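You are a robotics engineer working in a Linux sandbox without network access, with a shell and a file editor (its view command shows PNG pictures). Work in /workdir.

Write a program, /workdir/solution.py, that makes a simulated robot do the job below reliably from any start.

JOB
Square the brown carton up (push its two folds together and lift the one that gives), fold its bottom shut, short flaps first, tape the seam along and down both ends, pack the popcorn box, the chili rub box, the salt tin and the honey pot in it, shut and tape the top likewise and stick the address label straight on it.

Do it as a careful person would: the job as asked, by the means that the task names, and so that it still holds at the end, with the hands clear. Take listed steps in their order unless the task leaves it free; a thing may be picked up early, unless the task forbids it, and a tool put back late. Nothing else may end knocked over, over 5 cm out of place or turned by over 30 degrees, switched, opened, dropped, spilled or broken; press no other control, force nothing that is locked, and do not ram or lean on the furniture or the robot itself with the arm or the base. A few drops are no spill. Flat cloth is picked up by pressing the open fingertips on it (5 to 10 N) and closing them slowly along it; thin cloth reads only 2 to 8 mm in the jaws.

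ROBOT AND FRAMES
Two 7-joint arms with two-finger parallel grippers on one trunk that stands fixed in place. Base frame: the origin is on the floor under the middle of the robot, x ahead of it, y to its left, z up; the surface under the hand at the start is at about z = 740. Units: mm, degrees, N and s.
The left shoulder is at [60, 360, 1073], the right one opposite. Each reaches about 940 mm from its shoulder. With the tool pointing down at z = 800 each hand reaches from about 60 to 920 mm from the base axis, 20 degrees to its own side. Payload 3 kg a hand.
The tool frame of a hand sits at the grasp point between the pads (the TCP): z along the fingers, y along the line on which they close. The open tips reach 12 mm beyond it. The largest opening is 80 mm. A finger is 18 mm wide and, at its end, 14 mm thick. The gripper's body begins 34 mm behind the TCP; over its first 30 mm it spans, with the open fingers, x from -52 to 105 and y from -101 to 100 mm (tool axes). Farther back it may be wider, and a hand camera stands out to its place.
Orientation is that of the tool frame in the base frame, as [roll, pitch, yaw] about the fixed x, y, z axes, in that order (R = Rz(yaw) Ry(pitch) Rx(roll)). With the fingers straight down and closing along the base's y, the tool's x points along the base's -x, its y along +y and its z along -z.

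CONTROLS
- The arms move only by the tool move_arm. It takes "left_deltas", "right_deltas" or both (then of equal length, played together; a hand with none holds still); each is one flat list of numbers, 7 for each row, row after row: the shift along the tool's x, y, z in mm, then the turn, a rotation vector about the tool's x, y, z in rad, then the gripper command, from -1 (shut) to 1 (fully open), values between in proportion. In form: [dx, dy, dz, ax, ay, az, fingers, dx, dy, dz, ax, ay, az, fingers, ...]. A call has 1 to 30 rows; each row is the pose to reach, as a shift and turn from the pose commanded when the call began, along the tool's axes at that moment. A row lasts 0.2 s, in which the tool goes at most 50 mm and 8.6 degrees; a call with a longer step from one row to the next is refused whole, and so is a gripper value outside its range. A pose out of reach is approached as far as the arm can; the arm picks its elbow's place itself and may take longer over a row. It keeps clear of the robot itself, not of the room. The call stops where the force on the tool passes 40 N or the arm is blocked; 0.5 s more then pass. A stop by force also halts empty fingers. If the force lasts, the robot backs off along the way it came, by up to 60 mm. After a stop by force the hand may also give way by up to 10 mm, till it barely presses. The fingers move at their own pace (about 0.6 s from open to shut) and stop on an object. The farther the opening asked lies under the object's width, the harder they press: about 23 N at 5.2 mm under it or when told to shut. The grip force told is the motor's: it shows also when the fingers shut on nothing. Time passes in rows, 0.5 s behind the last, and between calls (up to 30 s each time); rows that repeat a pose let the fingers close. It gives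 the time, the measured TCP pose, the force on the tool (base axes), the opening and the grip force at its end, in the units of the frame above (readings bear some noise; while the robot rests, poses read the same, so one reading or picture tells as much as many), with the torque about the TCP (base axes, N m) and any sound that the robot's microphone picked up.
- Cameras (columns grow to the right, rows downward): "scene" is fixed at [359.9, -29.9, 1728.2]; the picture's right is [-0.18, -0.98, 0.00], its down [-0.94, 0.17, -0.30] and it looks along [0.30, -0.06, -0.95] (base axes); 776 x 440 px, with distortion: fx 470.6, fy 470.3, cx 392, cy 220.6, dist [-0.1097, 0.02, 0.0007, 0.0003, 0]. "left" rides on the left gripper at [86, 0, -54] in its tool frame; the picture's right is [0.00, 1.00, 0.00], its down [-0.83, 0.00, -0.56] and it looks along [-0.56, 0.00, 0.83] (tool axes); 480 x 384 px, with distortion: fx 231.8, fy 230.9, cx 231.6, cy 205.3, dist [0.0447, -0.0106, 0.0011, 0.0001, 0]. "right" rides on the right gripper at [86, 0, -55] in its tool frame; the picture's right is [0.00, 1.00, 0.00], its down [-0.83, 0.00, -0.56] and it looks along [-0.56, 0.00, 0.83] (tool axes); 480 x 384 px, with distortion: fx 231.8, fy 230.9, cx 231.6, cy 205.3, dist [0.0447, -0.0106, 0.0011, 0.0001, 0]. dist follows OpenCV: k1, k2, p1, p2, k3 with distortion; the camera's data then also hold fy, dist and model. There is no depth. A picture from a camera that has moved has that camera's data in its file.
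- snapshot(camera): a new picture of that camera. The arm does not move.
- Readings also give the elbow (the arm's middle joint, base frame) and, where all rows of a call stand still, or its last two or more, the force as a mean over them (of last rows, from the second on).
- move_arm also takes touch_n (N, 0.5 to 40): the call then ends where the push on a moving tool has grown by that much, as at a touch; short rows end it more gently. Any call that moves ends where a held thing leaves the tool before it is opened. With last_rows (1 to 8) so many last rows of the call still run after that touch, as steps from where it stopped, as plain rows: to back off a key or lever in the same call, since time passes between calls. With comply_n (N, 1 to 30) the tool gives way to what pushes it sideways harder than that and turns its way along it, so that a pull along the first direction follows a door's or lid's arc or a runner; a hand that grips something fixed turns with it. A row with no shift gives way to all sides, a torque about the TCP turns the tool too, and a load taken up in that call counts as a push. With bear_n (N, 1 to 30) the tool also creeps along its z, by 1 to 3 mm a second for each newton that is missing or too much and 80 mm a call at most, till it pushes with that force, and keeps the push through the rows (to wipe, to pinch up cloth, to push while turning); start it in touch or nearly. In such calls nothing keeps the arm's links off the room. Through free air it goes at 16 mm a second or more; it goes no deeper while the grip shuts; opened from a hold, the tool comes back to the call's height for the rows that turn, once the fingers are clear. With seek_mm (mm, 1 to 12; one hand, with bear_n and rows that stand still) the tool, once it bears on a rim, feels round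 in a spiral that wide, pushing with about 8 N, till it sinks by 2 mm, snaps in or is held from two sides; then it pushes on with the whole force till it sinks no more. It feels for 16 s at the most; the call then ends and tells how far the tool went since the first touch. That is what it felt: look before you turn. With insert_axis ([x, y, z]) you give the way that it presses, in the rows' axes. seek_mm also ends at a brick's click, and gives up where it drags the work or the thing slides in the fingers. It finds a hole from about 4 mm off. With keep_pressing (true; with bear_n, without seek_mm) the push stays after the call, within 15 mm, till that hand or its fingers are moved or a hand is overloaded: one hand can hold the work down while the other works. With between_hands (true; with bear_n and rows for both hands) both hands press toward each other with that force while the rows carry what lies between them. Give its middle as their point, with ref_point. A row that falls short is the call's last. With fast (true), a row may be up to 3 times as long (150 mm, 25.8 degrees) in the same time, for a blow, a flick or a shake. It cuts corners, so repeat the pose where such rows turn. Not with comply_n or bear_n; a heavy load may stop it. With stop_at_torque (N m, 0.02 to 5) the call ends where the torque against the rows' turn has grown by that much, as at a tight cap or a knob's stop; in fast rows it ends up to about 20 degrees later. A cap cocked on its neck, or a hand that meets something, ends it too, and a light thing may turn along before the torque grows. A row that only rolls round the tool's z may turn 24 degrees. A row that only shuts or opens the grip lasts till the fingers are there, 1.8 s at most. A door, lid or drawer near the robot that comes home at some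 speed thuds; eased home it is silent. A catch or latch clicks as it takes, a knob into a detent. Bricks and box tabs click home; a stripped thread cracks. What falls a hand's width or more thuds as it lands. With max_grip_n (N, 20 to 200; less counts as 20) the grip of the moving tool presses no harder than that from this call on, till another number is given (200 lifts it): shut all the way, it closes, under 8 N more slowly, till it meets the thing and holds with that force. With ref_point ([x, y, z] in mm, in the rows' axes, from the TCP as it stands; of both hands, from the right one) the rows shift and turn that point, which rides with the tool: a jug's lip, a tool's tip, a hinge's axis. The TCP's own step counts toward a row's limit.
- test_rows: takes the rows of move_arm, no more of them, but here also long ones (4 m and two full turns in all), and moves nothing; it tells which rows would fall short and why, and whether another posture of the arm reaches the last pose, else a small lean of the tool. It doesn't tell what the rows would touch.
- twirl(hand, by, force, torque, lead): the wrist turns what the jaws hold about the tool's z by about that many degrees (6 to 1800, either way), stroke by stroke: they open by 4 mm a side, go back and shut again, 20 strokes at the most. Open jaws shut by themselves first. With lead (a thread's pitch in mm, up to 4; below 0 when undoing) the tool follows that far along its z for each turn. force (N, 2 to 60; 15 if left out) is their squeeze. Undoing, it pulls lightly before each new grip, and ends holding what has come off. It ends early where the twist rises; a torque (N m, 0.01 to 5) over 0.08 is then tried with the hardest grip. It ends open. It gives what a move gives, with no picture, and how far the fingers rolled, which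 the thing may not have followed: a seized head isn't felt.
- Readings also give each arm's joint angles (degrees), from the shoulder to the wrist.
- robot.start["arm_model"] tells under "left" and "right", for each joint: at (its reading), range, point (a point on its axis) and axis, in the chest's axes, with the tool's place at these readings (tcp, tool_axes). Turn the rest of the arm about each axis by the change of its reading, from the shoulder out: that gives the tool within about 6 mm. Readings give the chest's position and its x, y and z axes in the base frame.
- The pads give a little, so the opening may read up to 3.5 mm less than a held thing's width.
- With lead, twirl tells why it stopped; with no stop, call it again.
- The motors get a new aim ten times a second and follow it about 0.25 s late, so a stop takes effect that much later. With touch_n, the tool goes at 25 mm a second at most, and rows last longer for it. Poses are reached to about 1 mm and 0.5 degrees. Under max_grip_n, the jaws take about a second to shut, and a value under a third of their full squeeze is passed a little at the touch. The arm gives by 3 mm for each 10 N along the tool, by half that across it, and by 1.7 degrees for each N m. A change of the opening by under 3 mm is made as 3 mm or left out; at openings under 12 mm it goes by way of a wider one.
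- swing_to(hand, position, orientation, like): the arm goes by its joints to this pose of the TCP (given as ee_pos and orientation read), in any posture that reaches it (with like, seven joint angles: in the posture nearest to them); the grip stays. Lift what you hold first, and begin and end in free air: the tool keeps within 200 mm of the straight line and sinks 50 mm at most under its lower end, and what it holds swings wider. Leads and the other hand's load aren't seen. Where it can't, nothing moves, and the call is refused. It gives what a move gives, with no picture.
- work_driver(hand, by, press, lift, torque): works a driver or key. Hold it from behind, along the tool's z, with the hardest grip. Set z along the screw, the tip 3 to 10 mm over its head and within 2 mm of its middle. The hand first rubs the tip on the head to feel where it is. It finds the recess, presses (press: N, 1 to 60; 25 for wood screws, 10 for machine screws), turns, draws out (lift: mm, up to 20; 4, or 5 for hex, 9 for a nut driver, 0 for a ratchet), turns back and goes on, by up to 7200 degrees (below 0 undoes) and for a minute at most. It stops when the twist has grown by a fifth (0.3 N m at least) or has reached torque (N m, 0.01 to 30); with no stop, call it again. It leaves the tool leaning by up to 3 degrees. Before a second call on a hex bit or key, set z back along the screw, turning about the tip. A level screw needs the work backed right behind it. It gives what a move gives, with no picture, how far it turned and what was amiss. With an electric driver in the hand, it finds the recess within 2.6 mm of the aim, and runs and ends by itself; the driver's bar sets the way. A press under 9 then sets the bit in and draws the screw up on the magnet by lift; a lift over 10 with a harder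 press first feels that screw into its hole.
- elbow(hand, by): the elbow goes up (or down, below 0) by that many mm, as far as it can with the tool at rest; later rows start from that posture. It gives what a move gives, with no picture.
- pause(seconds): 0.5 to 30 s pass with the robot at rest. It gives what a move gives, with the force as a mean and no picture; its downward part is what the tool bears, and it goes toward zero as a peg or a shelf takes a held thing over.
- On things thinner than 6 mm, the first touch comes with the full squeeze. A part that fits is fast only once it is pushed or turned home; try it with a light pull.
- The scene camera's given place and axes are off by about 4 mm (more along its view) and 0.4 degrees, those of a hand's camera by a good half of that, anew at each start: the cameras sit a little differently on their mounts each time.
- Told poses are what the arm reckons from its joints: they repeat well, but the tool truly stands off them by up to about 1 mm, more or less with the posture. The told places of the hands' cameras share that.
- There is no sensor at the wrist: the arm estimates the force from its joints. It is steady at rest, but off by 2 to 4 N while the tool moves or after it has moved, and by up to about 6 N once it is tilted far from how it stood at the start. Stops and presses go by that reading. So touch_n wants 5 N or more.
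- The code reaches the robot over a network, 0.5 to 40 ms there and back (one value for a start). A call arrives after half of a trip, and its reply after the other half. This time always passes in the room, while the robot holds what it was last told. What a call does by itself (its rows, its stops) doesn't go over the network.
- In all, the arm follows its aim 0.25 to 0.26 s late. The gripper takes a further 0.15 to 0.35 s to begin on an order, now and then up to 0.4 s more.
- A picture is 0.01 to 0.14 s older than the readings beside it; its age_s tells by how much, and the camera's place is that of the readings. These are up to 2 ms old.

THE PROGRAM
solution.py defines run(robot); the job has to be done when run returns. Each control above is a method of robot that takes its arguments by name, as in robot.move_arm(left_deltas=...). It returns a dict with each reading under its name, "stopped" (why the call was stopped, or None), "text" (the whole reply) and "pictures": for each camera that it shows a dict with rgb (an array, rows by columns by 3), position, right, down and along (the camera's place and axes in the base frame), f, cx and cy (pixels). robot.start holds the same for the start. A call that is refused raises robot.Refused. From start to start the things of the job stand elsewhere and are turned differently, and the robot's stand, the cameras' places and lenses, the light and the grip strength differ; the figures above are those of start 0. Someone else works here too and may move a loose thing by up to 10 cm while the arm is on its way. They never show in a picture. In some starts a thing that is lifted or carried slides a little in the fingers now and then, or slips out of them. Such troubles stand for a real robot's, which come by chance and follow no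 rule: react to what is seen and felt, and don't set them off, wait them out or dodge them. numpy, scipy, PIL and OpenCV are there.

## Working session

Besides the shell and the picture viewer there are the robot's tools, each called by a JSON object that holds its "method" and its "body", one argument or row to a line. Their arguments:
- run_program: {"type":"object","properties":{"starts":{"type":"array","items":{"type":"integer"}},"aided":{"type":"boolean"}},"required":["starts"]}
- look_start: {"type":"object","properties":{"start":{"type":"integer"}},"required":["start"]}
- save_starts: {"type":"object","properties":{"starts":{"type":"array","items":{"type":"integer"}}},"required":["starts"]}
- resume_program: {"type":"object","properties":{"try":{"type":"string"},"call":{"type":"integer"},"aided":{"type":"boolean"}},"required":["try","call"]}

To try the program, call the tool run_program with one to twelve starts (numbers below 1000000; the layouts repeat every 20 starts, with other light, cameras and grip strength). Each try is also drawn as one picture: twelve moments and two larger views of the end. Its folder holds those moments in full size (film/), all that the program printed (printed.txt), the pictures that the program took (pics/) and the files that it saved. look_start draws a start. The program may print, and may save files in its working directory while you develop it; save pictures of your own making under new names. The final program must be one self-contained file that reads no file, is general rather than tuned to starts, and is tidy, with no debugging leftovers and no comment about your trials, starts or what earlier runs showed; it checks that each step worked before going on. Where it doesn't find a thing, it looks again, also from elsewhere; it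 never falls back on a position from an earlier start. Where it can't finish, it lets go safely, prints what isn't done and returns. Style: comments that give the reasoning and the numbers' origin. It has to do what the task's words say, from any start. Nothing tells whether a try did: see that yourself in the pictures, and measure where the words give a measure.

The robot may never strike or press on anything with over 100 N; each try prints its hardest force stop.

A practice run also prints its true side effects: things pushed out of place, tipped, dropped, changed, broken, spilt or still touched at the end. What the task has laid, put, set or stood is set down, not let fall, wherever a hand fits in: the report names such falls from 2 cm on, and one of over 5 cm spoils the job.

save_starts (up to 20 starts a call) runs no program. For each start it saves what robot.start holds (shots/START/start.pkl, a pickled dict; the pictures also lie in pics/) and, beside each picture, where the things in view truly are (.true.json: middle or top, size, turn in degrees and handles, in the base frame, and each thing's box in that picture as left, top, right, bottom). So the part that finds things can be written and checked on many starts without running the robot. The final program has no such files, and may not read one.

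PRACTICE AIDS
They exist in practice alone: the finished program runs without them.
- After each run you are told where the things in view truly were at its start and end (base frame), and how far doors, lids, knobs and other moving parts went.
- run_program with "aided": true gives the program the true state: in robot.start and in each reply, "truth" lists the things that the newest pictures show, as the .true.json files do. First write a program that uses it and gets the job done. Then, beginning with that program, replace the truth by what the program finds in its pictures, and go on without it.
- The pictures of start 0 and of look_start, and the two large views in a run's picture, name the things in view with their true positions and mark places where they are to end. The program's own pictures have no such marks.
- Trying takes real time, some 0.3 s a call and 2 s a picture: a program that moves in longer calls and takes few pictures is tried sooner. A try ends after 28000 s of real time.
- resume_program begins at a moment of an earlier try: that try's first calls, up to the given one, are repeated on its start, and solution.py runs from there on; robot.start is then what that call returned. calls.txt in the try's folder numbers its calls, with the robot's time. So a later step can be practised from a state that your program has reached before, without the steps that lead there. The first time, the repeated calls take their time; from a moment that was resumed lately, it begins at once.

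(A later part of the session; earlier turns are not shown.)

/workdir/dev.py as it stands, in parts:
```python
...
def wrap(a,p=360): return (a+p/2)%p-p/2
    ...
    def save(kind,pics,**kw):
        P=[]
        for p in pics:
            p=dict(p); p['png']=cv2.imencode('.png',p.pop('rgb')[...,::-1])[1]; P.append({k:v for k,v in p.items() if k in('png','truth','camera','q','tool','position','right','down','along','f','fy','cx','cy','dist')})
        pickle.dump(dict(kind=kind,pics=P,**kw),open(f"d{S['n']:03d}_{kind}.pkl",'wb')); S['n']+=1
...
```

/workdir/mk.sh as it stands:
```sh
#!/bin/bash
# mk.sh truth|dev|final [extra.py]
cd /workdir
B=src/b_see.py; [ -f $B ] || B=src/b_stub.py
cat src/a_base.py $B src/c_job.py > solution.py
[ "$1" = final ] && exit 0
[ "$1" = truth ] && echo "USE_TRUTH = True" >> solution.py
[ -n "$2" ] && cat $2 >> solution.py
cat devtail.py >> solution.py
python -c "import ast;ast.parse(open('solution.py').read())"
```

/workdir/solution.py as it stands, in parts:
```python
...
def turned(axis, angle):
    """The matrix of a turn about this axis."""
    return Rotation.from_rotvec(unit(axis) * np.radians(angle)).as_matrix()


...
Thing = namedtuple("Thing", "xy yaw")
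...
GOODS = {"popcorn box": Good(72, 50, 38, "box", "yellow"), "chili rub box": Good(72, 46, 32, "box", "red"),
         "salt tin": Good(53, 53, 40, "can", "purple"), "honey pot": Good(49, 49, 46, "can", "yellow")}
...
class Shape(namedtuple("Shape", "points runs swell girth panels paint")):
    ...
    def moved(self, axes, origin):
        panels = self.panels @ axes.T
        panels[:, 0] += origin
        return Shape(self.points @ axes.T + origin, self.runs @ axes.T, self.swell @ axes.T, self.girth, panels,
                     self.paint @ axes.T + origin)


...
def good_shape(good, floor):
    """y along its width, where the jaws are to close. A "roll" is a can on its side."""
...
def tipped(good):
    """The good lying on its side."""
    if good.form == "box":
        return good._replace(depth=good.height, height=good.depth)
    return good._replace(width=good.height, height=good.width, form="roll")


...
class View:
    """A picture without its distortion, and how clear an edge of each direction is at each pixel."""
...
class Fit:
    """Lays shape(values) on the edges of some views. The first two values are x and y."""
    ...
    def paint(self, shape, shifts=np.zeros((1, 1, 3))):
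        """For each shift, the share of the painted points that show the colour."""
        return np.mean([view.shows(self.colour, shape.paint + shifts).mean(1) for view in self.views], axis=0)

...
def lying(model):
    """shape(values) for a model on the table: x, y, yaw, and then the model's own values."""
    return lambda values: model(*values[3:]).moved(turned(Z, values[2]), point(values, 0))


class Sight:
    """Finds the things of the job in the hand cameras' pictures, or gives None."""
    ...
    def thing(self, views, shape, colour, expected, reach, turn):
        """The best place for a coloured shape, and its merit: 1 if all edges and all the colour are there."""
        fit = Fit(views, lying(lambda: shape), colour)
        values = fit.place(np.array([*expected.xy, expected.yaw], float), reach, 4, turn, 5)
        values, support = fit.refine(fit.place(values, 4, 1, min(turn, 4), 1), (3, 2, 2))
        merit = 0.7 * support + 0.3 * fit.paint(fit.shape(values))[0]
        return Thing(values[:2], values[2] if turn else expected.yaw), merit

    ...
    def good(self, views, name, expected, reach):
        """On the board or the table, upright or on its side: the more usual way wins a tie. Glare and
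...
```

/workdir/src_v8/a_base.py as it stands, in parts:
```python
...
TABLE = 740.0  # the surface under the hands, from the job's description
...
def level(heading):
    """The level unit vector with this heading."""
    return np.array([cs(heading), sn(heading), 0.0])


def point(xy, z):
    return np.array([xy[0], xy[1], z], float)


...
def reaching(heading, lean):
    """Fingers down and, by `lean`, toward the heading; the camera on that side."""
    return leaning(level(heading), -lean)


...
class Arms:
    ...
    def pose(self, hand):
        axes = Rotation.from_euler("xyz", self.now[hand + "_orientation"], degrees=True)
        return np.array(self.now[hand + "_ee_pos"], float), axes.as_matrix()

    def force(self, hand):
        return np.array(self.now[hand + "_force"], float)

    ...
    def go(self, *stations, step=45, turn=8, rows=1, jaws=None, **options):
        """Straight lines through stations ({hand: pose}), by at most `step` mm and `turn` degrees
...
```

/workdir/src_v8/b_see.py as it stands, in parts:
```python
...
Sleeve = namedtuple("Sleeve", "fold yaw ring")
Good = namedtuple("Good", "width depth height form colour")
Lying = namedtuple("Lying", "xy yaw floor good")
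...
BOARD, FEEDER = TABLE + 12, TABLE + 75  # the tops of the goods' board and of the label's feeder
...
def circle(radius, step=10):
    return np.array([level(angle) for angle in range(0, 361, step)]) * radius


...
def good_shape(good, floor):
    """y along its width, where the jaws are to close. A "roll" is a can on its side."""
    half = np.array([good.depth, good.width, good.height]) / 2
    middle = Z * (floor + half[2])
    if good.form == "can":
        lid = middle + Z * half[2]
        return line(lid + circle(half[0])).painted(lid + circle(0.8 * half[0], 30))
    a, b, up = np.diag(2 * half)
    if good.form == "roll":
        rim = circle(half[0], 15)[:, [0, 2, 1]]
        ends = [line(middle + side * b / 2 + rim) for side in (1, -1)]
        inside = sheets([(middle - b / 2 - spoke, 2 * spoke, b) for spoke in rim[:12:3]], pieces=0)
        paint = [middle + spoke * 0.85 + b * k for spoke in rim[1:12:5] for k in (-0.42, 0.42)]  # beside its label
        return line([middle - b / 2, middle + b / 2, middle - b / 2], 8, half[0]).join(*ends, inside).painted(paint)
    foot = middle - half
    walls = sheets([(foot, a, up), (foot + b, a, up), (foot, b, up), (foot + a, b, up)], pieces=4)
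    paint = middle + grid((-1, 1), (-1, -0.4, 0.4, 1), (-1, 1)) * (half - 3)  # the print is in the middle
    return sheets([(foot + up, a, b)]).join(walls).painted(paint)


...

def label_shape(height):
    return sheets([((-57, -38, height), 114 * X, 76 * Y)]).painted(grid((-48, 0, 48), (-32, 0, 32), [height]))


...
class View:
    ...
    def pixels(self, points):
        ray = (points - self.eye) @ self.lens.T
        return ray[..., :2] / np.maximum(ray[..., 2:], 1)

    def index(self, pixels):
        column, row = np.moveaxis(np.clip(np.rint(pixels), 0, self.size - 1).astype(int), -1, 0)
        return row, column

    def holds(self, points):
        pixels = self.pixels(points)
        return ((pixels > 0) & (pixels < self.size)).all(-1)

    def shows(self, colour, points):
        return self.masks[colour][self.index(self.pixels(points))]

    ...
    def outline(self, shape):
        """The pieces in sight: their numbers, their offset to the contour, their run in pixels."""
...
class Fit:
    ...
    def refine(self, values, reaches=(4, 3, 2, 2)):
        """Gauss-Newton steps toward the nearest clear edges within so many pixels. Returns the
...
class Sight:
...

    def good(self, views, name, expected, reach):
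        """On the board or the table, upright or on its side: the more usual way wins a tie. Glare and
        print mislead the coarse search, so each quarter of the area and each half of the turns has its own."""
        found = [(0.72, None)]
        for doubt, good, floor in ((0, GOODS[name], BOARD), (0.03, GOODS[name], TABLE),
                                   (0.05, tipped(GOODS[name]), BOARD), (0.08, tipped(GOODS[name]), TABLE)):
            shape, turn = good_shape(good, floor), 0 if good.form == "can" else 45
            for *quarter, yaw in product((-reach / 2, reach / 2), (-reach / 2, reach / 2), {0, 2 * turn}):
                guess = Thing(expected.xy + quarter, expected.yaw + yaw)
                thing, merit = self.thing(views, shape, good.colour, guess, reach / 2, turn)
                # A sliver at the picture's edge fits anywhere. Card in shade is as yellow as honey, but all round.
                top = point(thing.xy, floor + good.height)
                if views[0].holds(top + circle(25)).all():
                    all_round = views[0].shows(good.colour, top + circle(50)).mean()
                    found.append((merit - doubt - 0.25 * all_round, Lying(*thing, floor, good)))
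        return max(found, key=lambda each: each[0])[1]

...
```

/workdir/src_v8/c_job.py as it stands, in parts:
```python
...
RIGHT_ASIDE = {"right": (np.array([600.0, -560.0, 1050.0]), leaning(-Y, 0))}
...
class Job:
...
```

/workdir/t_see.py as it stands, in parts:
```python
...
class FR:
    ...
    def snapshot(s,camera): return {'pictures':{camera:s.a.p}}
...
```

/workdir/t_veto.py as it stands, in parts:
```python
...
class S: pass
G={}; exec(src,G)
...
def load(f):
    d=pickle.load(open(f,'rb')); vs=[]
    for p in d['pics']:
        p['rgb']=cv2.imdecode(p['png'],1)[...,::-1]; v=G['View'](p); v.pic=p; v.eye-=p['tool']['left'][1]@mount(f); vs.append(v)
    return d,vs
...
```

```bash
cd /workdir && cat devtail.py; cat dev.py | head -80; cat t_veto.py | head -50; ls *.pkl runs/*/*.pkl 2>/dev/null | wc -l; grep -n "" runs/092_start230/calls.txt | sed -n '283,300p'
```

```text
# ======================================================================== development only
import sys, pickle, traceback
sys.path.insert(0, '/workdir')
import dev
dev.patch(globals())
_run = run_dev


def run(robot):
    _run(robot)
"""dev harness: truth eyes, logging, data capture"""
import numpy as np, pickle, cv2, traceback, time, os, sys
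import kin
C='brown carton'
def hd(a): return np.array([np.cos(np.radians(a)),np.sin(np.radians(a)),0.])
def wrap(a,p=360): return (a+p/2)%p-p/2
def ring(T):
    for k in('left wall','right wall'):
        if f'{C} {k}' in T: return T[f'{C} {k}']['now']
    return 180-T[f'{C} back wall']['now']
def t_sleeve(T):
    th=ring(T)
    if C in T: yaw=T[C]['yaw']; A=np.array(T[C]['centre'])-110*hd(yaw)
    else:
        w=T[f'{C} back wall']; yaw=np.degrees(np.arctan2(-w['axis'][1],-w['axis'][0]))-90; A=np.array(w['centre'])-(110+150*np.cos(np.radians(th)))*hd(yaw)
    return A[:2],yaw,th
def t_box(T,h0):
    f=T[C]; yaw=f['yaw']; th=ring(T); c=np.array(f['centre'],float)
    w=[T[k] for k in(f'{C} left wall',f'{C} right wall',f'{C} back wall') if k in T][0]
    s=np.sign(np.cross(hd(yaw),np.array(w['centre'])-c)[2]); cen=c+75*hd(yaw+s*th)+1.75*hd(yaw+s*90)
    up=f['centre'][2]>830; h=h0+wrap(yaw-h0,180); same=abs(wrap(yaw-h))<90; e='bottom' if up else 'top'
    g=lambda k: T.get(f'{C} {k} {e} flap',{}).get('now',np.nan)
    sh=(g('right'),g('left')) if same else (g('left'),g('right'))
    lo=(g('back'),g('front')) if (s>0)==same else (g('front'),g('back'))
    return cen[:2],h,s*(th-90),sh,lo,up
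def t_gun(T):
    g=T['red tape gun']; y=g['yaw']; return (np.array(g['centre'])-39*hd(y)-18*hd(y+90))[:2],y
def t_fallen(T):
    from scipy.spatial.transform import Rotation
    g=T['red tape gun']; v=np.array(g['centre'])-g['handles'][0]; P,Rr=np.meshgrid(np.arange(-85,86.),np.arange(-180,180.)); A=np.column_stack([0*P.ravel()+g['yaw'],P.ravel(),Rr.ravel()])
    M=Rotation.from_euler('ZYX',A,degrees=True).as_matrix(); e=np.linalg.norm(M@[93,18,0]-v,axis=1)**2+(np.degrees(np.arccos(np.clip(M[:,2,2],-1,1)))-g.get('tilt',0))**2
    if 'foot_top_z' in g: e=e+0.1*(abs(M[:,2])@g['size']-np.ptp(g['foot_top_z']))**2
    k=e.argmin(); return np.array(g['centre'])-M[k]@[39,18,0],A[k]
def t_thing(T,name):
    g=T[name]; return np.array(g['centre'][:2],float),wrap(g['yaw']+90,180)
def fmt(x):
    if isinstance(x,(tuple,list,np.ndarray)): return '('+','.join(fmt(v) for v in x)+')'
    if isinstance(x,(bool,np.bool_,str)) or x is None: return str(x)
    return f'{x:.1f}'.rstrip('0').rstrip('.')
def flat(t): return np.concatenate([np.ravel(x).astype(float) for x in t])
LOG=[]; TRUTH=os.path.exists('/workdir/use_truth')
def log(*a):
    with open('log.txt','a') as f: print(*a,file=f)
def patch(G):
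    Sight,Arms,Job=G['Sight'],G['Arms'],G['Job']; S={'n':0,'T':{},'calls':0}
    truth_mode=G.get('USE_TRUTH',False)
    def picture(self,camera):
        r=self.robot.snapshot(camera=camera); S['calls']+=1; p=dict(r['pictures'][camera]); p['truth']={t['name']:t for t in r.get('truth') or []}; p['camera']=camera
        p['q']={h:S['job'].arms.joints(h) for h in('left','right')}; p['tool']={h:S['job'].arms.pose(h) for h in('left','right')}
        return p
    def save(kind,pics,**kw):
        P=[]
        for p in pics:
            p=dict(p); p['png']=cv2.imencode('.png',p.pop('rgb')[...,::-1])[1]; P.append({k:v for k,v in p.items() if k in('png','truth','camera','q','tool','position','right','down','along','f','fy','cx','cy','dist')})
        pickle.dump(dict(kind=kind,pics=P,**kw),open(f"d{S['n']:03d}_{kind}.pkl",'wb')); S['n']+=1
    globals()['SAVE']=save
    def merged(self,pics,need):
        T={}
        for p in pics: T.update(p['truth'])
        if need not in T and S['aided']:
            T={**{t['name']:t for t in self.robot.snapshot(camera='scene').get('truth') or []},**T}; S['calls']+=1
        return T
    def wrapf(kind,tf,make,need):
        real=getattr(Sight,kind,None)
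        def f(self,views,*args):
            pics=[v.pic for v in views]
            T=merged(self,pics,need(args)) if truth_mode else {k:v for p in pics for k,v in p['truth'].items()}
            try: t=make(*tf(T,args))
            except (KeyError,IndexError): t=None
            if t is not None and kind=='box':
                e=args[0]; fill=lambda a,b: tuple(y if np.isnan(x) else x for x,y in zip(a,b)); t=t._replace(short_flaps=fill(t.short_flaps,e.short_flaps),long_flaps=fill(t.long_flaps,e.long_flaps))
            save(kind,pics,args=[tuple(a[:2] if kind=='good' else a) if isinstance(a,tuple) else a for a in args],true=None if t is None else tuple(t),T=T)
            if truth_mode: out=t
            else: S['sup']=[]; S['merit']=[]; out=real(self,views,*args)
            log(f"[{S['calls']}] d{S['n']-1} {kind}",args[0] if kind=='good' else '',fmt(out[:3]+(out.good.height,) if out and kind=='good' else out),'' if truth_mode else f'ERR {fmt(flat(out[:2] if kind=="good" else out)[:8]-flat(t)[:8]) if out and t else fmt(t)} s{[round(float(x),2) for x in (S["merit"] if len(S["merit"])<5 else [max(S["merit"])]) or S["sup"]]}')
            if kind in('box','sleeve'): log('      q',fmt(S['job'].arms.joints('left').round()),fmt(S['job'].arms.joints('right').round()),'aimerr',[fmt(S['job'].arms.aim[h][0]-S['job'].arms.pose(h)[0]) for h in('left','right')])
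            return out
        setattr(Sight,kind,f)
    Sight.picture=picture
    S['sup']=[]; S['merit']=[]; refine=G['Fit'].refine; thing=Sight.thing
import pickle,sys,cv2,numpy as np
import importlib.util
src=open('src/a_base.py').read()+open('src/b_see.py').read()+open('src/c_job.py').read()
class S: pass
G={}; exec(src,G)
for k,v in G.items(): setattr(S,k,v)
import re,os
def mount(f):
    m=re.search(r'mount left \((.*)\)',open(os.path.dirname(f)+'/log.txt').read())
    return np.array(eval(m.group(1)),float) if m else np.zeros(3)
def load(f):
    d=pickle.load(open(f,'rb')); vs=[]
    for p in d['pics']:
        p['rgb']=cv2.imdecode(p['png'],1)[...,::-1]; v=G['View'](p); v.pic=p; v.eye-=p['tool']['left'][1]@mount(f); vs.append(v)
    return d,vs
if __name__=='__main__':
    s=G['Sight'](None,None); ims=[]
    for f in sys.argv[1:]:
        r,n=f.split(':'); d,vs=load(f'runs/{r}/d{int(n):03d}_good.pkl'); name=d['args'][0]; print(f,name,d['true'],d['args'][1:], d['T'].get(name,{}).get('centre'), d['T'].get(name,{}).get('tilt'))
        im=np.ascontiguousarray(vs[-1].pic['rgb'][...,::-1])
        e=G['Thing'](np.array(d['args'][1][0]),d['args'][1][1]); reach=d['args'][2] if len(d['args'])>2 else 60
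        g=G['GOODS'][name]
        for good,floor in((g,752),(g,740),(G['tipped'](g),752),(G['tipped'](g),740)):
            t,m=s.thing(vs,G['good_shape'](good,floor),good.colour,e,reach,0 if good.form=='can' else 90); top=G['point'](t.xy,floor+good.height); v=vs[-1]
            print('   ',good.form,floor,t.xy.round(),round(t.yaw),round(m,2),'holds',v.holds(top+G['circle'](25)).mean().round(2),'round',v.shows(good.colour,top+G['circle'](50)).mean().round(2))
        ims.append(im)
    while len(ims)%3: ims.append(0*ims[0])
    cv2.imwrite('v1.png',np.vstack([np.hstack(ims[k:k+3]) for k in range(0,len(ims),3)]))
5218
283:283 538.6 s snapshot
284:284 538.7 s snapshot
285:285 542.0 s move_arm
286:286 544.9 s move_arm
287:287 544.9 s snapshot
288:288 549.0 s move_arm
289:289 549.0 s snapshot
290:290 551.0 s move_arm
291:291 551.8 s move_arm
292:292 552.5 s move_arm
293:293 554.4 s move_arm
294:294 555.1 s move_arm
295:295 556.2 s swing_to
296:296 558.3 s swing_to
297:297 560.6 s move_arm
298:298 562.0 s swing_to
299:299 562.0 s snapshot
300:300 562.1 s snapshot
```

```bash
cd /workdir && sed -n '80,$p' dev.py; python - <<'EOF'
import json,glob
f=sorted(glob.glob('/workdir/shots/10/pics/*scene.true.json'))
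for t in json.load(open(f[0])) if isinstance(json.load(open(f[0])),list) else json.load(open(f[0]))['things']:
    if any(k in t['name'] for k in ('feeder','board','label','honey','salt','cloth','dispenser')): print(t)
EOF
```

```text
    S['sup']=[]; S['merit']=[]; refine=G['Fit'].refine; thing=Sight.thing
    def refine2(*a): r=refine(*a); S['sup'].append(r[1]); return r
    def thing2(*a): r=thing(*a); S['merit'].append(r[1]); return r
    G['Fit'].refine=refine2; Sight.thing=thing2
    vinit=G['View'].__init__
    def vinit2(self,p): vinit(self,p); self.pic=p
    G['View'].__init__=vinit2
    view=Sight.view
    def view2(self,h):
        had=h in self.mount_error; v=view(self,h)
        if not had and h in self.mount_error: log('   mount',h,fmt(self.mount_error[h])); save('cal',[v.pic])
        return v
    Sight.view=view2
    let_go=Job.let_go
    def let_go2(self):
        log('LET GO',repr(sys.exc_info()[1])[:400])
        if G.get('ABORT'): raise SystemError('abort')
        let_go(self)
    Job.let_go=let_go2
    wrapf('sleeve',lambda T,a:t_sleeve(T),G['Sleeve'],lambda a:C)
    wrapf('box',lambda T,a:t_box(T,a[0].heading),G['Box'],lambda a:C)
    wrapf('gun',lambda T,a:t_gun(T),G['Thing'],lambda a:'red tape gun')
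    wrapf('good',lambda T,a:t_thing(T,a[0]),G['Thing'],lambda a:a[0])
    wrapf('label',lambda T,a:t_thing(T,'address label'),G['Thing'],lambda a:'address label')
    fg=Sight.fallen_gun
    def fg2(self,views,*args):
        pics=[v.pic for v in views]; T={k:v for p in pics for k,v in p['truth'].items()}
        if G.get('FALLEN_TRUTH'): T=merged(self,pics,'red tape gun')
        t=t_fallen(T) if 'red tape gun' in T else None; save('fallen',pics,T=T,args=args,mount=self.mount_error); S['sup']=[]
        out=t if G.get('FALLEN_TRUTH') else fg(self,views,*args)
        log(f"[{S['calls']}] d{S['n']-1} fallen",fmt(out),'TRUE',fmt(t),[round(float(x),2) for x in S['sup']]); return out
    Sight.fallen_gun=fg2
    st=Sight.still_there
    def st2(self,views,e):
        name=sys._getframe(1).f_locals['name']; p=views[0].pic; r=st(self,views,e); save('good',[p],args=[name,tuple(e[:2])],true=t_thing(p['truth'],name) if name in p['truth'] else None,T=p['truth'],last=True)
        if not r: log(f"   d{S['n']-1} still",r)
        return r
    sag=Sight.gun_sag
    def sag2(self): r=sag(self); log('   sag',r); return r
    Sight.gun_sag=sag2
    shows_tape=G['View'].shows_tape
    def shows_tape2(self,points,across):
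        r=shows_tape(self,points,across); a,b,c=(self.redness[self.index(self.pixels(points+across*k))] for k in(0,48,-48)); d=a-(b+c)/2
        if len(points)<10: save('mark',[self.pic],tag='leg',T=self.pic['truth'],points=points,across=across)
        log('   tape',self.pic['camera'],len(points),r,f'd{S["n"]-1}',np.round(100*d).astype(int).tolist()); return r
    G['View'].shows_tape=shows_tape2
    grip=Arms.grip
    def grip2(self,h,o):
        r=grip(self,h,o)
        if o==0: log('   grip',h,r,self.now[h+'_finger_force'])
        return r
    Arms.grip=grip2
    Sight.still_there=st2
    play=Arms.play
    def play2(self,paths,options):
        Q={h:self.joints(h) for h in('left','right')}; w=(999,0,0,0); n=len(next(iter(paths.values())))
        for k in list(range(0,n,2))+[n-1]:
            for h,P in paths.items(): Q[h],_=kin.ik(h,*P[k],Q[h],it=4)
            w=min(w,kin.clear(Q['left'],Q['right'])+(k,))
        fr=[f for f in traceback.extract_stack() if f.filename==G['run'].__code__.co_filename and f.name not in('go','<genexpr>','feel','shift','grip')][-1]; at=f'{fr.name}:{fr.lineno}'
        if w[0]<12: log(f'   CLEAR {w[0]:.0f} L{w[1]} R{w[2]} row {w[3]}/{n} {at}')
        S['calls']+=1
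        try: return play(self,paths,options)
        finally:
            t=self.now['text']; extra=[l for l in t.split('\n') if any(w in l.lower() for w in('sound','heard','thud','click','slip','reach','left the')) and 'rip' not in l]
            snd=' '.join(l[6:].strip() for l in t.split('\n') if l.startswith('heard')); extra=[l[:150] for l in extra if not l.startswith('heard') and not l.startswith('stopped')]
            if self.now['stopped'] or extra: log(f"   [{S['calls']}] {at} STOP",(self.now['stopped'] or '').split(';')[0].replace('stopped in ','').replace('the force on the tool ',''),extra or '',snd)
            elif fr.name in G.get('TRACE',()) or snd.replace('rip','').strip(' ,'): log(f"    . [{S['calls']}] {at} L",fmt(self.force('left')),'R',fmt(self.force('right')),self.width('left'),self.width('right'),snd)
            m=min(kin.margin(h,self.joints(h)) for h in paths)
            if m<2: log(f'   LIMIT {at}',[fmt(self.joints(h).round()) for h in paths])
    Arms.play=play2
    for nm in('wait','swing'):
        def mk(f):
            def g(self,*a,**k): S['calls']+=1; return f(self,*a,**k)
            return g
        setattr(Arms,nm,mk(getattr(Arms,nm)))
    feel=Arms.feel
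    def feel2(self,station,depths,push,enough):
        vals=[]
        def p(): vals.append(push()); return vals[-1]
        d=feel(self,station,depths,p,enough); log('   feel',sys._getframe(1).f_code.co_name,d,fmt(np.array(vals[1:])-vals[0])); return d
    Arms.feel=feel2
    def mark(self,tag):
        a=self.arms; log(f"   [{S['calls']}] {tag} L",fmt(a.force('left')),'R',fmt(a.force('right')),'w',a.width('left'),a.width('right'))
        if tag in G.get('SHOOT',()):
            pics=[self.sight.picture(h) for h in('left','right')]; T={k:v for p in pics for k,v in p['truth'].items()}; save('mark',pics,tag=tag,T=T)
            for h,names in(('right',('red tape gun',)),('left',('address label','popcorn box','chili rub box','salt tin','honey pot'))):
                p,R=a.pose(h)
                for n in names:
                    if n in T and np.linalg.norm(T[n]['centre']-p)<70: log('      in hand',n,fmt(R.T@(T[n]['centre']-p)),T[n].get('yaw'),T[n].get('tilt'))
    def after(nm):
        f=getattr(Job,nm)
        def g(self,*a): r=f(self,*a); mark(self,nm); return r
        setattr(Job,nm,g)
    for nm in G.get('SHOOT',()): after(nm)
    init=Job.__init__
    def init2(self,robot):
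        S['job']=self; S['aided']='truth' in robot.start; S['calls']=G.get('CALL0',0)
        if 'left_ee_pos' not in robot.start: robot.start=robot.pause(seconds=0.5); S['calls']+=1
        init(self,robot)
    Job.__init__=init2
    run0=G['run']
    def run(robot):
        t0=time.time()
        try: (G.get('experiment') or run0)(robot)
        except Exception as e:
            log('EXC',repr(e),[f'{f.name}:{f.lineno}' for f in traceback.extract_tb(e.__traceback__)][2:]); print('EXC',repr(e)[:200],[f'{f.name}:{f.lineno}' for f in traceback.extract_tb(e.__traceback__)][2:4])
        log('real',round(time.time()-t0),'cpu',round(time.process_time()))
    run.__code__=run.__code__.replace(co_filename=run0.__code__.co_filename) if False else run.__code__
    G['run_dev']=run
{'name': 'salt tin', 'centre': [803.0, 23.0, 772.0], 'size': [53.0, 53.0, 40.0], 'yaw': -104.0, 'tilt': 0, 'foot_top_z': [752.0, 792.0], 'box': [382, 183, 391, 198]}
{'name': 'honey pot', 'centre': [826.0, 120.0, 775.0], 'size': [49.0, 49.0, 46.0], 'yaw': -104.0, 'tilt': 0, 'foot_top_z': [752.0, 798.0], 'box': [372, 157, 383, 178]}
{'name': 'address label', 'centre': [534.0, 68.0, 815.0], 'size': [76.0, 114.0, 0.0], 'yaw': -107.0, 'tilt': 0, 'foot_top_z': [814.0, 816.0], 'box': [268, 186, 318, 211]}
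{'name': 'label feeder', 'centre': [559.0, 60.0, 777.0], 'size': [120.0, 118.0, 75.0], 'yaw': -107.0, 'tilt': 0, 'foot_top_z': [740.0, 815.0], 'box': [277, 180, 332, 237]}
{'name': 'gift board', 'centre': [768.0, 83.0, 746.0], 'size': [210.0, 190.0, 12.0], 'yaw': -104.0, 'tilt': 0, 'foot_top_z': [740.0, 752.0], 'box': [327, 165, 414, 219]}
```

```bash
cd /workdir && cat > x12.py <<'EOF'
TRACE=()
def experiment(robot):
    import dev
    j=Job(robot); a=j.arms
    a.go(RIGHT_ASIDE); a.go({'left':(np.array([705.,5,990]),reaching(0,15))},jaws={'left':80})
    T={t['name']:t for t in robot.snapshot(camera='left')['truth']}
    for k in('label feeder','honey pot','gift board','address label'): print(T.get(k))
    f=T['label feeder']; h=dev.wrap(f['yaw']+90,180); c=np.array(f['centre'])
    for name,yaw,lean,d in [('back',h+90,0,25),('back',h+90,0,35),('back',h+90,0,45),('back',h+90,12,25),('back',h+90,12,40),('back',h+90,-12,25),('wing',h,0,65),('wing',h,0,85),('wing',h,12,65),('skew',h+45,0,55)]:
        try:
            p=c+level(h+90)*(60+d)+level(h)*20; A=reaching(yaw,lean)
            a.go({'left':(point(p,900),A)}); a.go({'left':(point(p,815),A)},step=15)
            r=a.go({'left':(point(p,762),A)},step=3,touch_n=8); print(name,lean,d,r,round(a.pose('left')[0][2],1),a.force('left').round())
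            a.go({'left':(point(p,900),A)})
        except Trouble as t: print(name,t)
EOF
./mk.sh dev x12.py
```

```text
(no output)
```

{"method": "resume_program", "body": {
  "try": "092_start230",
  "call": 300,
  "aided": true
}}

```text
start 230: the program ran to its end; ended at 646 s after 43 calls; force stops 0; side effects: none; picture: runs/093_start230/film.png
truly, at the start (base frame, mm): brown carton middle [650.0, -186.0, 742.0], turned -121.0 degrees; popcorn box middle [709.0, 43.0, 771.0], turned -104.0 degrees; brown carton inside top [610.0, -162.0, 818.0], turned -121.0 degrees; chili rub box middle [733.0, 146.0, 768.0], turned -104.0 degrees; salt tin middle [803.0, 23.0, 772.0], turned -104.0 degrees; honey pot middle [826.0, 120.0, 775.0], turned -104.0 degrees; address label middle [534.0, 68.0, 815.0], turned -107.0 degrees; label feeder middle [559.0, 60.0, 777.0], turned -107.0 degrees; brown carton back bottom flap middle [495.0, -267.0, 751.0], turned to 0.0 degrees (shut 90.0, open 0.0); brown carton right bottom flap middle [480.0, -299.0, 744.0], turned to -0.0 degrees (shut 90.0, open 0.0); brown carton back wall middle [573.0, -314.0, 751.0], turned to 178.0 degrees (shut 90.0, open 0.0); brown carton right wall middle [555.0, -345.0, 744.0], turned to 2.0 degrees (shut 90.0, open 0.0); brown carton back top flap middle [651.0, -361.0, 751.0], turned to 0.0 degrees (shut 90.0, open 0.0); brown carton right top flap middle [630.0, -389.0, 744.0], turned to -0.0 degrees (shut 90.0, open 0.0); brown carton front bottom flap middle [572.0, -139.0, 742.0], turned to 0.0 degrees (shut 90.0, open 0.0); brown carton left bottom flap middle [593.0, -111.0, 748.0], turned to 0.0 degrees (shut 90.0, open 0.0)
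truly, at the end (base frame, mm): brown carton middle [538.0, -196.0, 795.0], turned 55.0 degrees; popcorn box middle [638.0, -264.0, 764.0], turned -124.0 degrees; brown carton inside top [601.0, -241.0, 748.0], turned 55.0 degrees; chili rub box middle [597.0, -235.0, 762.0], turned -125.0 degrees; salt tin middle [637.0, -262.0, 803.0], turned -115.0 degrees; honey pot middle [653.0, 63.0, 772.0], turned -111.0 degrees; address label middle [534.0, 68.0, 815.0], turned -107.0 degrees; label feeder middle [559.0, 60.0, 777.0], turned -107.0 degrees; gift board middle [768.0, 83.0, 746.0], turned -104.0 degrees; brown carton left top flap middle [537.0, -330.0, 882.0], turned to 0.0 degrees (shut 90.0, open 0.0); red tape gun middle [630.0, -694.0, 769.0], turned 0.0 degrees; brown carton right top flap middle [666.0, -148.0, 882.0], turned to -0.0 degrees (shut 90.0, open 0.0); brown carton back top flap middle [695.0, -303.0, 860.0], turned to -71.8 degrees (shut 90.0, open 0.0); brown carton right wall middle [666.0, -148.0, 795.0], turned to 88.6 degrees (shut 90.0, open 0.0); brown carton left wall middle [537.0, -330.0, 795.0], turned to 88.6 degrees (shut 90.0, open 0.0); brown carton front top flap middle [508.0, -175.0, 860.0], turned to -72.2 degrees (shut 90.0, open 0.0)
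truly, parts that move: brown carton back bottom flap turns from 90 (shut) to 0 (open) degrees: 0 at the start, -0.3 to 90.4 on the way, 90 at the end; brown carton right bottom flap turns from 90 (shut) to 0 (open) degrees: -0 at the start, -0.7 to 148.2 on the way, 89.9 at the end; brown carton back wall turns from 90 (shut) to 0 (open) degrees: 178 at the start, 45 to 178 on the way, 91.4 at the end; brown carton right wall turns from 90 (shut) to 0 (open) degrees: 2 at the start, 2 to 135 on the way, 88.6 at the end; brown carton back top flap turns from 90 (shut) to 0 (open) degrees: 0 at the start, -120.8 to 1.6 on the way, -71.8 at the end; brown carton right top flap turns from 90 (shut) to 0 (open) degrees: -0 at the start, -0 to -0 on the way, -0 at the end; brown carton front bottom flap turns from 90 (shut) to 0 (open) degrees: 0 at the start, 0 to 90.4 on the way, 90.2 at the end; brown carton left bottom flap turns from 90 (shut) to 0 (open) degrees: 0 at the start, 0 to 152.1 on the way, 89.9 at the end
{'name': 'label feeder', 'centre': [559.0, 60.0, 777.0], 'size': [120.0, 118.0, 75.0], 'yaw': -107.0, 'tilt': 0, 'foot_top_z': [740.0, 815.0]}
{'name': 'honey pot', 'centre': [653.0, 63.0, 772.0], 'size': [49.0, 49.0, 46.0], 'yaw': -111.0, 'tilt': 158, 'foot_top_z': [740.0, 804.0]}
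{'name': 'gift board', 'centre': [768.0, 83.0, 746.0], 'size': [210.0, 190.0, 12.0], 'yaw': -104.0, 'tilt': 0, 'foot_top_z': [740.0, 752.0]}
{'name': 'address label', 'centre': [534.0, 68.0, 815.0], 'size': [76.0, 114.0, 0.0], 'yaw': -107.0, 'tilt': 0, 'foot_top_z': [814.0, 816.0]}
back 0 25 True 769.8 [-0.  1.  0.]
back 0 35 True 769.8 [0. 0. 1.]
back 0 45 True 769.9 [-1.  0. -0.]
back 12 25 True 781.9 [0. 1. 2.]
back 12 40 True 781.7 [ 1.  1. -0.]
back -12 25 False 763.3 [-2.  0.  4.]
wing 0 65 True 780.2 [0. 1. 2.]
wing 0 85 True 781.2 [ 0.  0. -0.]
wing 12 65 True 796.0 [ 0.  2. -0.]
skew 0 55 True 780.8 [-1.  1. -1.]
```

```bash
cd /workdir && export OMP_NUM_THREADS=1 && cp solution_v8.py solution.py && cat > t_lean.py <<'EOF'
import sys,glob,json,numpy as np,cv2,time
from PIL import Image
from t_veto import S,G
def pic(f):
    j=json.load(open(f[:-4]+'.json')); j['rgb']=np.array(Image.open(f).convert('RGB')); return j
def view(s,n,r='092'): return S.View(pic(f'runs/{r}_start{s}/pics/{n:03d}_left.png'))
def lean_shape(good,floor,tilt):
    t=S.tipped(good); roll=S.good_shape(t,-t.height/2)
    return roll.moved(S.turned(S.Y,tilt-90)@S.turned(S.Z,90),S.Z*(floor+good.height/2))
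if __name__=='__main__':
    sg=S.Sight(None,None); g=S.GOODS['honey pot']
    for ns in([310],[312],[369],[310,371],[369,393],[310,412],[310,315]):
        vs=[view(230,n) for n in ns]; e=S.Thing(np.array([655.,60]),0.); out=[]
        for lab,shape,turn in [('can752',S.good_shape(g,752),0),('can740',S.good_shape(g,740),0),('roll752',S.good_shape(S.tipped(g),752),90),('roll740',S.good_shape(S.tipped(g),740),90)]+[(f'lean{t}',lean_shape(g,750,t),180) for t in(15,22,30,45,65)]:
            t,m=sg.thing(vs,shape,g.colour,e,40,turn); out.append(f'{lab} {t.xy.round()} {t.yaw:.0f} {m:.2f}')
        print(ns,*out,sep='\n    ')
    g=S.GOODS['salt tin']
    for far,close,last in((300,303,306),(320,323,326)):
        l=sg.good([view(235,far)],'salt tin',S.Thing(np.array([755.,60]),0.),200); l=sg.good([view(235,far),view(235,close)],'salt tin',l,24); print(l)
        sh=S.good_shape(l.good,l.floor); v=[view(235,last)]
        for reach in(0,60):
            t,m=sg.thing(v,sh,'purple',l,reach,0); print(reach,t,m,S.Fit(v,S.lying(lambda:sh),'purple').paint(sh.moved(np.eye(3),S.point(t.xy,0))))
EOF
python t_lean.py
```

```text
[310]
    can752 [648.  66.] 0 0.51
    can740 [641.  66.] 0 0.73
    roll752 [658.  62.] 73 0.75
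    roll740 [654.  65.] 80 0.74
    lean15 [660.  65.] -58 0.76
    lean22 [656.  63.] 159 0.90
    lean30 [655.  63.] 168 0.94
    lean45 [647.  65.] -19 0.81
    lean65 [655.  64.] -13 0.85
[312]
    can752 [644.  62.] 0 0.61
    can740 [642.  68.] 0 0.70
    roll752 [654.  57.] 38 0.80
    roll740 [652.  64.] 39 0.77
    lean15 [649.  60.] -55 0.69
    lean22 [650.  59.] -51 0.82
    lean30 [646.  67.] -64 0.79
    lean45 [643.  71.] -60 0.76
    lean65 [653.  61.] -56 0.86
[369]
    can752 [686.  72.] 0 0.89
    can740 [679.  69.] 0 0.82
    roll752 [661.  67.] -78 0.75
    roll740 [652.  64.] 95 0.80
    lean15 [656.  69.] -42 0.83
    lean22 [656.  66.] -171 0.84
    lean30 [657.  64.] 171 0.95
    lean45 [647.  66.] -4 0.84
    lean65 [664.  68.] -169 0.72
[310, 371]
    can752 [675.  61.] 0 0.52
    can740 [643.  65.] 0 0.72
    roll752 [659.  64.] 83 0.66
    roll740 [654.  64.] 74 0.75
    lean15 [661.  65.] -44 0.72
    lean22 [656.  63.] -26 0.70
    lean30 [653.  66.] -23 0.71
    lean45 [648.  66.] -20 0.81
    lean65 [655.  64.] -6 0.75
[369, 393]
    can752 [646.  67.] 0 0.59
    can740 [641.  66.] 0 0.72
    roll752 [659.  65.] -89 0.75
    roll740 [655.  63.] -84 0.69
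    lean15 [655.  66.] -17 0.74
    lean22 [651.  66.] -12 0.71
    lean30 [650.  67.] -11 0.76
    lean45 [647.  66.] -5 0.74
    lean65 [654.  65.] 4 0.74
[310, 412]
    can752 [650.  71.] 0 0.57
    can740 [642.  66.] 0 0.71
    roll752 [661.  62.] 77 0.67
    roll740 [652.  65.] -89 0.66
    lean15 [654.  68.] -13 0.68
    lean22 [651.  69.] -16 0.69
    lean30 [649.  67.] -2 0.73
    lean45 [653.  65.] 179 0.67
    lean65 [660.  71.] -68 0.56
[310, 315]
    can752 [645.  68.] 0 0.54
    can740 [644.  64.] 0 0.73
    roll752 [659.  64.] 90 0.70
    roll740 [645.  61.] -73 0.60
    lean15 [649.  70.] -13 0.70
    lean22 [652.  70.] -7 0.66
    lean30 [648.  69.] 1 0.70
    lean45 [653.  64.] -175 0.73
    lean65 [660.  71.] -62 0.59
Lying(xy=array([724.27977905,  65.71288639]), yaw=0.0, floor=752.0, good=Good(width=53, depth=53, height=40, form='can', colour='purple'))
0 Thing(xy=array([723.12527092,  65.50948086]), yaw=0.0) 0.6774771954234492 [0.61538462]
60 Thing(xy=array([723.12527092,  65.50948086]), yaw=0.0) 0.6774771954234492 [0.61538462]
Lying(xy=array([722.919308  ,  65.53926477]), yaw=0.0, floor=752.0, good=Good(width=53, depth=53, height=40, form='can', colour='purple'))
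0 Thing(xy=array([722.62291919,  65.94416187]), yaw=0.0) 0.7976702480626139 [0.84615385]
60 Thing(xy=array([722.62291919,  65.94416187]), yaw=0.0) 0.7976702480626139 [0.84615385]
```

```bash
cd /workdir && export OMP_NUM_THREADS=1 && cat > t_lean2.py <<'EOF'
from t_lean import *
g=S.GOODS['honey pot']; ims=[]
for n in (310,369,371,393,412,315,331,350):
    p=pic(f'runs/092_start230/pics/{n}_left.png'); v=S.View(p)
    sh=lean_shape(g,749,22).moved(S.turned(S.Z,166),S.point((653,63),0))
    K=np.array([[p['f'],0,p['cx']],[0,p['fy'],p['cy']],[0,0,1]]); k=4
    im=cv2.resize(cv2.undistort(p['rgb'],K,np.array(p['dist'])),None,fx=k,fy=k,interpolation=cv2.INTER_CUBIC)
    seen,sw,_=v.outline(sh)
    for q in v.pixels(sh.points[seen]+sw): cv2.circle(im,tuple(np.rint(q*k+1.5).astype(int)),2,(0,255,255),-1)
    for q,ok in zip(v.pixels(sh.paint),v.shows('yellow',sh.paint)): cv2.circle(im,tuple(np.rint(q*k+1.5).astype(int)),4,(0,255,0) if ok else (255,0,0),-1)
    c=np.rint(v.pixels(np.array([653,63,772.]))*k).astype(int); ims.append(im[c[1]-220:c[1]+220,c[0]-220:c[0]+220])
    fit=S.Fit([v],S.lying(lambda:lean_shape(g,749,22)),'yellow'); val,sup=fit.refine(np.array([653,63,166.]),(3,2,2)); print(n,val.round(),round(sup,2),fit.paint(fit.shape(val)))
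Image.fromarray(np.vstack([np.hstack(ims[:4]),np.hstack(ims[4:])])).save('s1.png')
EOF
python t_lean2.py
```

```text
310 [654.  63. 172.] 0.86 [0.66666667]
369 [654.  64. 170.] 0.99 [0.83333333]
371 [653.  64. 167.] 0.71 [0.66666667]
393 [653.  63. 169.] 0.72 [0.66666667]
412 [653.  64. 172.] 0.65 [0.83333333]
315 [653.  64. 168.] 0.79 [0.66666667]
331 [653.  63. 162.] 0.63 [0.66666667]
350 [653.  63. 166.] 0.89 [0.66666667]
```

View /workdir/s1.png

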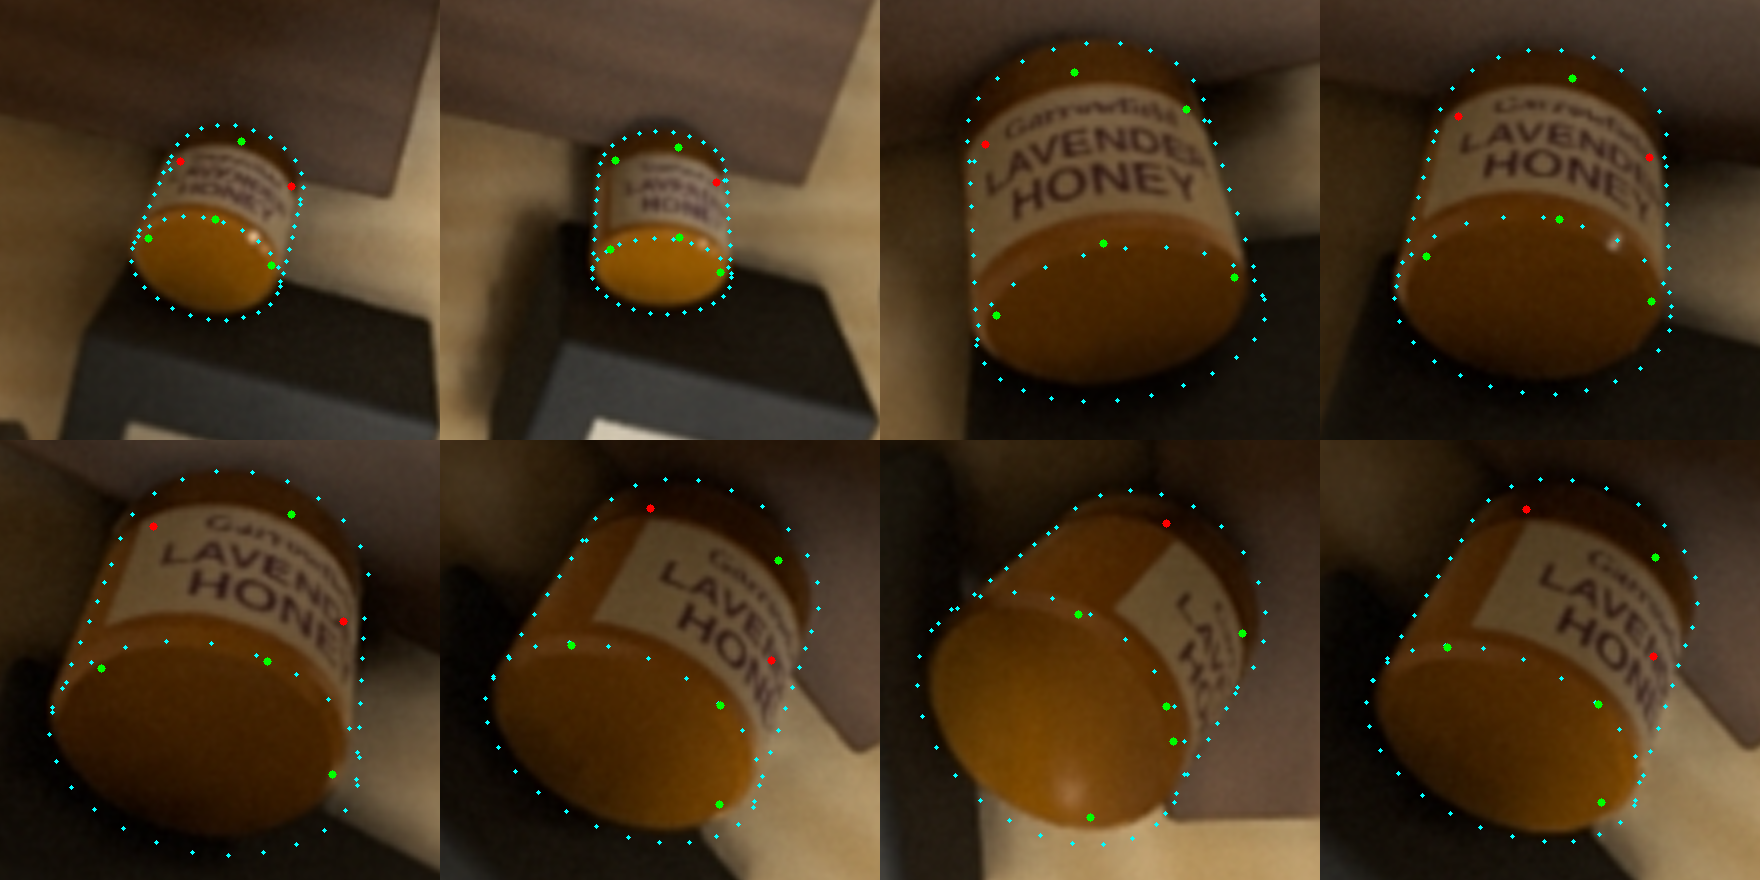

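```bash
cd /workdir && cat t_reg.py; nproc; ls runs/*/d*_good.pkl | wc -l; ls -d runs/*/d*_good.pkl | cut -d/ -f2 | cut -d_ -f1 | uniq -c | tr '\n' ' '
```

```text
from t_veto import *
from multiprocessing import Pool
import glob
def one(f):
    d=pickle.load(open(f,'rb'))
    if d.get('last') or d['true'] is None or len(d['args'])<3: return None
    name=d['args'][0]; t=d['T'][name]
    if t.get('tilt',0)>5 or t['centre'][0]<660: return None
    d,vs=load(f); s=S.Sight(None,None); e=S.Thing(np.array(d['args'][1][0]),d['args'][1][1])
    if not vs[-1].holds(np.array(t['centre'])): return None
    b=s.good(vs,name,e,d['args'][2]); fl=t['centre'][2]-S.GOODS[name].height/2
    return f[5:22],name,len(vs),b and (round(float(np.linalg.norm(b.xy-t['centre'][:2])),1),b.good==S.GOODS[name],abs(b.floor-fl)<4,b.good.form),t['centre']
F=sorted(glob.glob('runs/08[3-9]*/d*_good.pkl')); print(len(F))
with Pool(2) as P: R=[r for r in P.map(one,F,8) if r]
print(len(R),'far',sum(r[2]==1 for r in R))
for r in R:
    if not r[3] or r[3][0]>(8 if r[2]==1 else 3.5) or not r[3][1] or (r[2]==2 and not r[3][2]): print(r)
2
2075
      2 059       9 060       3 061      13 062     122 063      96 064      93 065     136 071     134 077     182 085      26 086     733 089     228 090     298 091 
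```

```bash
cd /workdir && python - <<'EOF'
import re
p='src/b_see.py'; s=open(p).read()
s=s.replace('''Good = namedtuple("Good", "width depth height form colour")''','''Good = namedtuple("Good", "width depth height form colour tilt", defaults=[0])''')
s=s.replace('''    """y along its width, where the jaws are to close. A "roll" is a can on its side."""
    half = np.array([good.depth, good.width, good.height]) / 2
    middle = Z * (floor + half[2])
''','''    """y along its width, where the jaws are to close. A "roll" is a can on its side, a "slant" one that leans."""
    half = np.array([good.depth, good.width, good.height]) / 2
    middle = Z * (floor + half[2])
    if good.form == "slant":
        return good_shape(tipped(good), -half[1]).moved(turned(Y, good.tilt - 90) @ turned(Z, 90), middle)
''')
s=s.replace('''def label_shape(height):''','''def rests(good):
    """The ways in which a good comes to rest, each with a doubt that grows with its rarity, and its floor.
    Across the board's edge a can leans by 14 to 75 degrees, with its middle about 10 higher than upright."""
    ways = [(0, good, BOARD), (0.03, good, TABLE), (0.05, tipped(good), BOARD), (0.08, tipped(good), TABLE)]
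    return ways + [(0.1, good._replace(form="slant", tilt=tilt), TABLE + 10) for tilt in (27, 63) if good.form == "can"]


def label_shape(height):''')
old=s[s.index('    def good(self, views, name, expected, reach):'):s.index('                guess = Thing(expected.xy + quarter')]
new='''    def good(self, views, name, expected, reach, least=0.72):
        """The more usual way to rest wins a tie. Glare and print mislead the coarse search, so each
        quarter of the area and each quarter turn has its own."""
        found = [(least, None)]
        for doubt, good, floor in rests(GOODS[name]):
            shape = good_shape(good, floor)
            turn, yaws = {"can": (0, [0]), "slant": (45, [0, 90, 180, 270])}.get(good.form, (45, [0, 90]))
            for *quarter, yaw in product((-reach / 2, reach / 2), (-reach / 2, reach / 2), yaws):
'''
s=s.replace(old,new)
open(p,'w').write(s)
EOF
export OMP_NUM_THREADS=1; cat > t_dist.py <<'EOF'
from t_veto import *
from multiprocessing import Pool
import glob,time
def one(f):
    d=pickle.load(open(f,'rb')); name=d['args'][0]
    if name not in('salt tin','honey pot') : return None
    d,vs=load(f); s=S.Sight(None,None); e=S.Thing(np.array(d['args'][1][0]),d['args'][1][1]); t=vs[-1].pic['truth'].get(name)
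    if d.get('last') or len(d['args'])<3 or d['args'][2]==110: return None
    rec=[]; thing=s.thing
    t0=time.time(); found=[]
    for doubt,good,floor in S.rests(S.GOODS[name]):
        G['rests'],keep=(lambda g:[(doubt,good,floor)]),G['rests']
        m=[]; G['max']=lambda L,key=None,**k: (m.append(max(L,key=key)) or m[-1]) if key else max(L,**k)
        import builtins
        def mx(*a,**k):
            r=builtins.max(*a,**k)
            if 'key' in k: m.append(r)
            return r
        G['max']=mx; s.good(vs,name,e,d['args'][2],0.); G['rests']=keep
        found.append((m[-1][0],None if m[-1][1] is None else (m[-1][1].xy,m[-1][1].yaw),good.form+str(good.tilt or '')+'@'+str(int(floor))))
    return dict(f=f,name=name,n=len(vs),e=e.xy,t=t,found=found,time=time.time()-t0,holds=t and bool(vs[-1].holds(np.array(t['centre']))))
F=sorted(glob.glob('runs/09[01]*/d*_good.pkl'))+sorted(glob.glob('runs/08[59]*/d*_good.pkl')); print(len(F))
with Pool(2) as P: R=[r for r in P.map(one,F,8) if r]
pickle.dump(R,open('dist.pkl','wb')); print(len(R),np.mean([r['time'] for r in R]))
EOF
time timeout 570 python t_dist.py
```

```text
1441
real	9m30.014s
user	0m0.432s
sys	0m0.034s
```

```bash
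cd /workdir && pkill -f t_dist.py; export OMP_NUM_THREADS=1; cat > t_lean3.py <<'EOF'
from t_lean import *
sg=S.Sight(None,None)
for far,close in((310,315),(329,331),(365,371),(387,393),(410,412)):
    t0=time.time(); l=sg.good([view(230,far)],'honey pot',S.Thing(np.array([755.,60]),0.),200); t1=time.time()
    c=sg.good([view(230,far),view(230,close)],'honey pot',l,24,0.55)
    for x in(l,c): print(far,x and (x.xy.round(),round(x.yaw),x.floor,x.good.form,x.good.tilt),round(t1-t0,1),round(time.time()-t1,1))
EOF
python t_lean3.py
```

```text
310 (array([651.,  65.]), -28, 750.0, 'slant', 27) 2.6 2.0
310 (array([649.,  65.]), -28, 740.0, 'can', 0) 2.6 2.0
329 (array([656.,  60.]), -15, 752.0, 'roll', 0) 2.3 1.7
329 (array([644.,  63.]), -11, 740.0, 'roll', 0) 2.3 1.7
365 (array([656.,  62.]), 173, 750.0, 'slant', 27) 2.4 1.7
365 (array([651.,  64.]), 173, 740.0, 'can', 0) 2.4 1.7
387 (array([650.,  65.]), -27, 750.0, 'slant', 27) 2.4 2.0
387 (array([656.,  64.]), -27, 752.0, 'roll', 0) 2.4 2.0
410 (array([651.,  65.]), -26, 750.0, 'slant', 27) 2.6 2.1
410 (array([650.,  66.]), -26, 740.0, 'can', 0) 2.6 2.1
```

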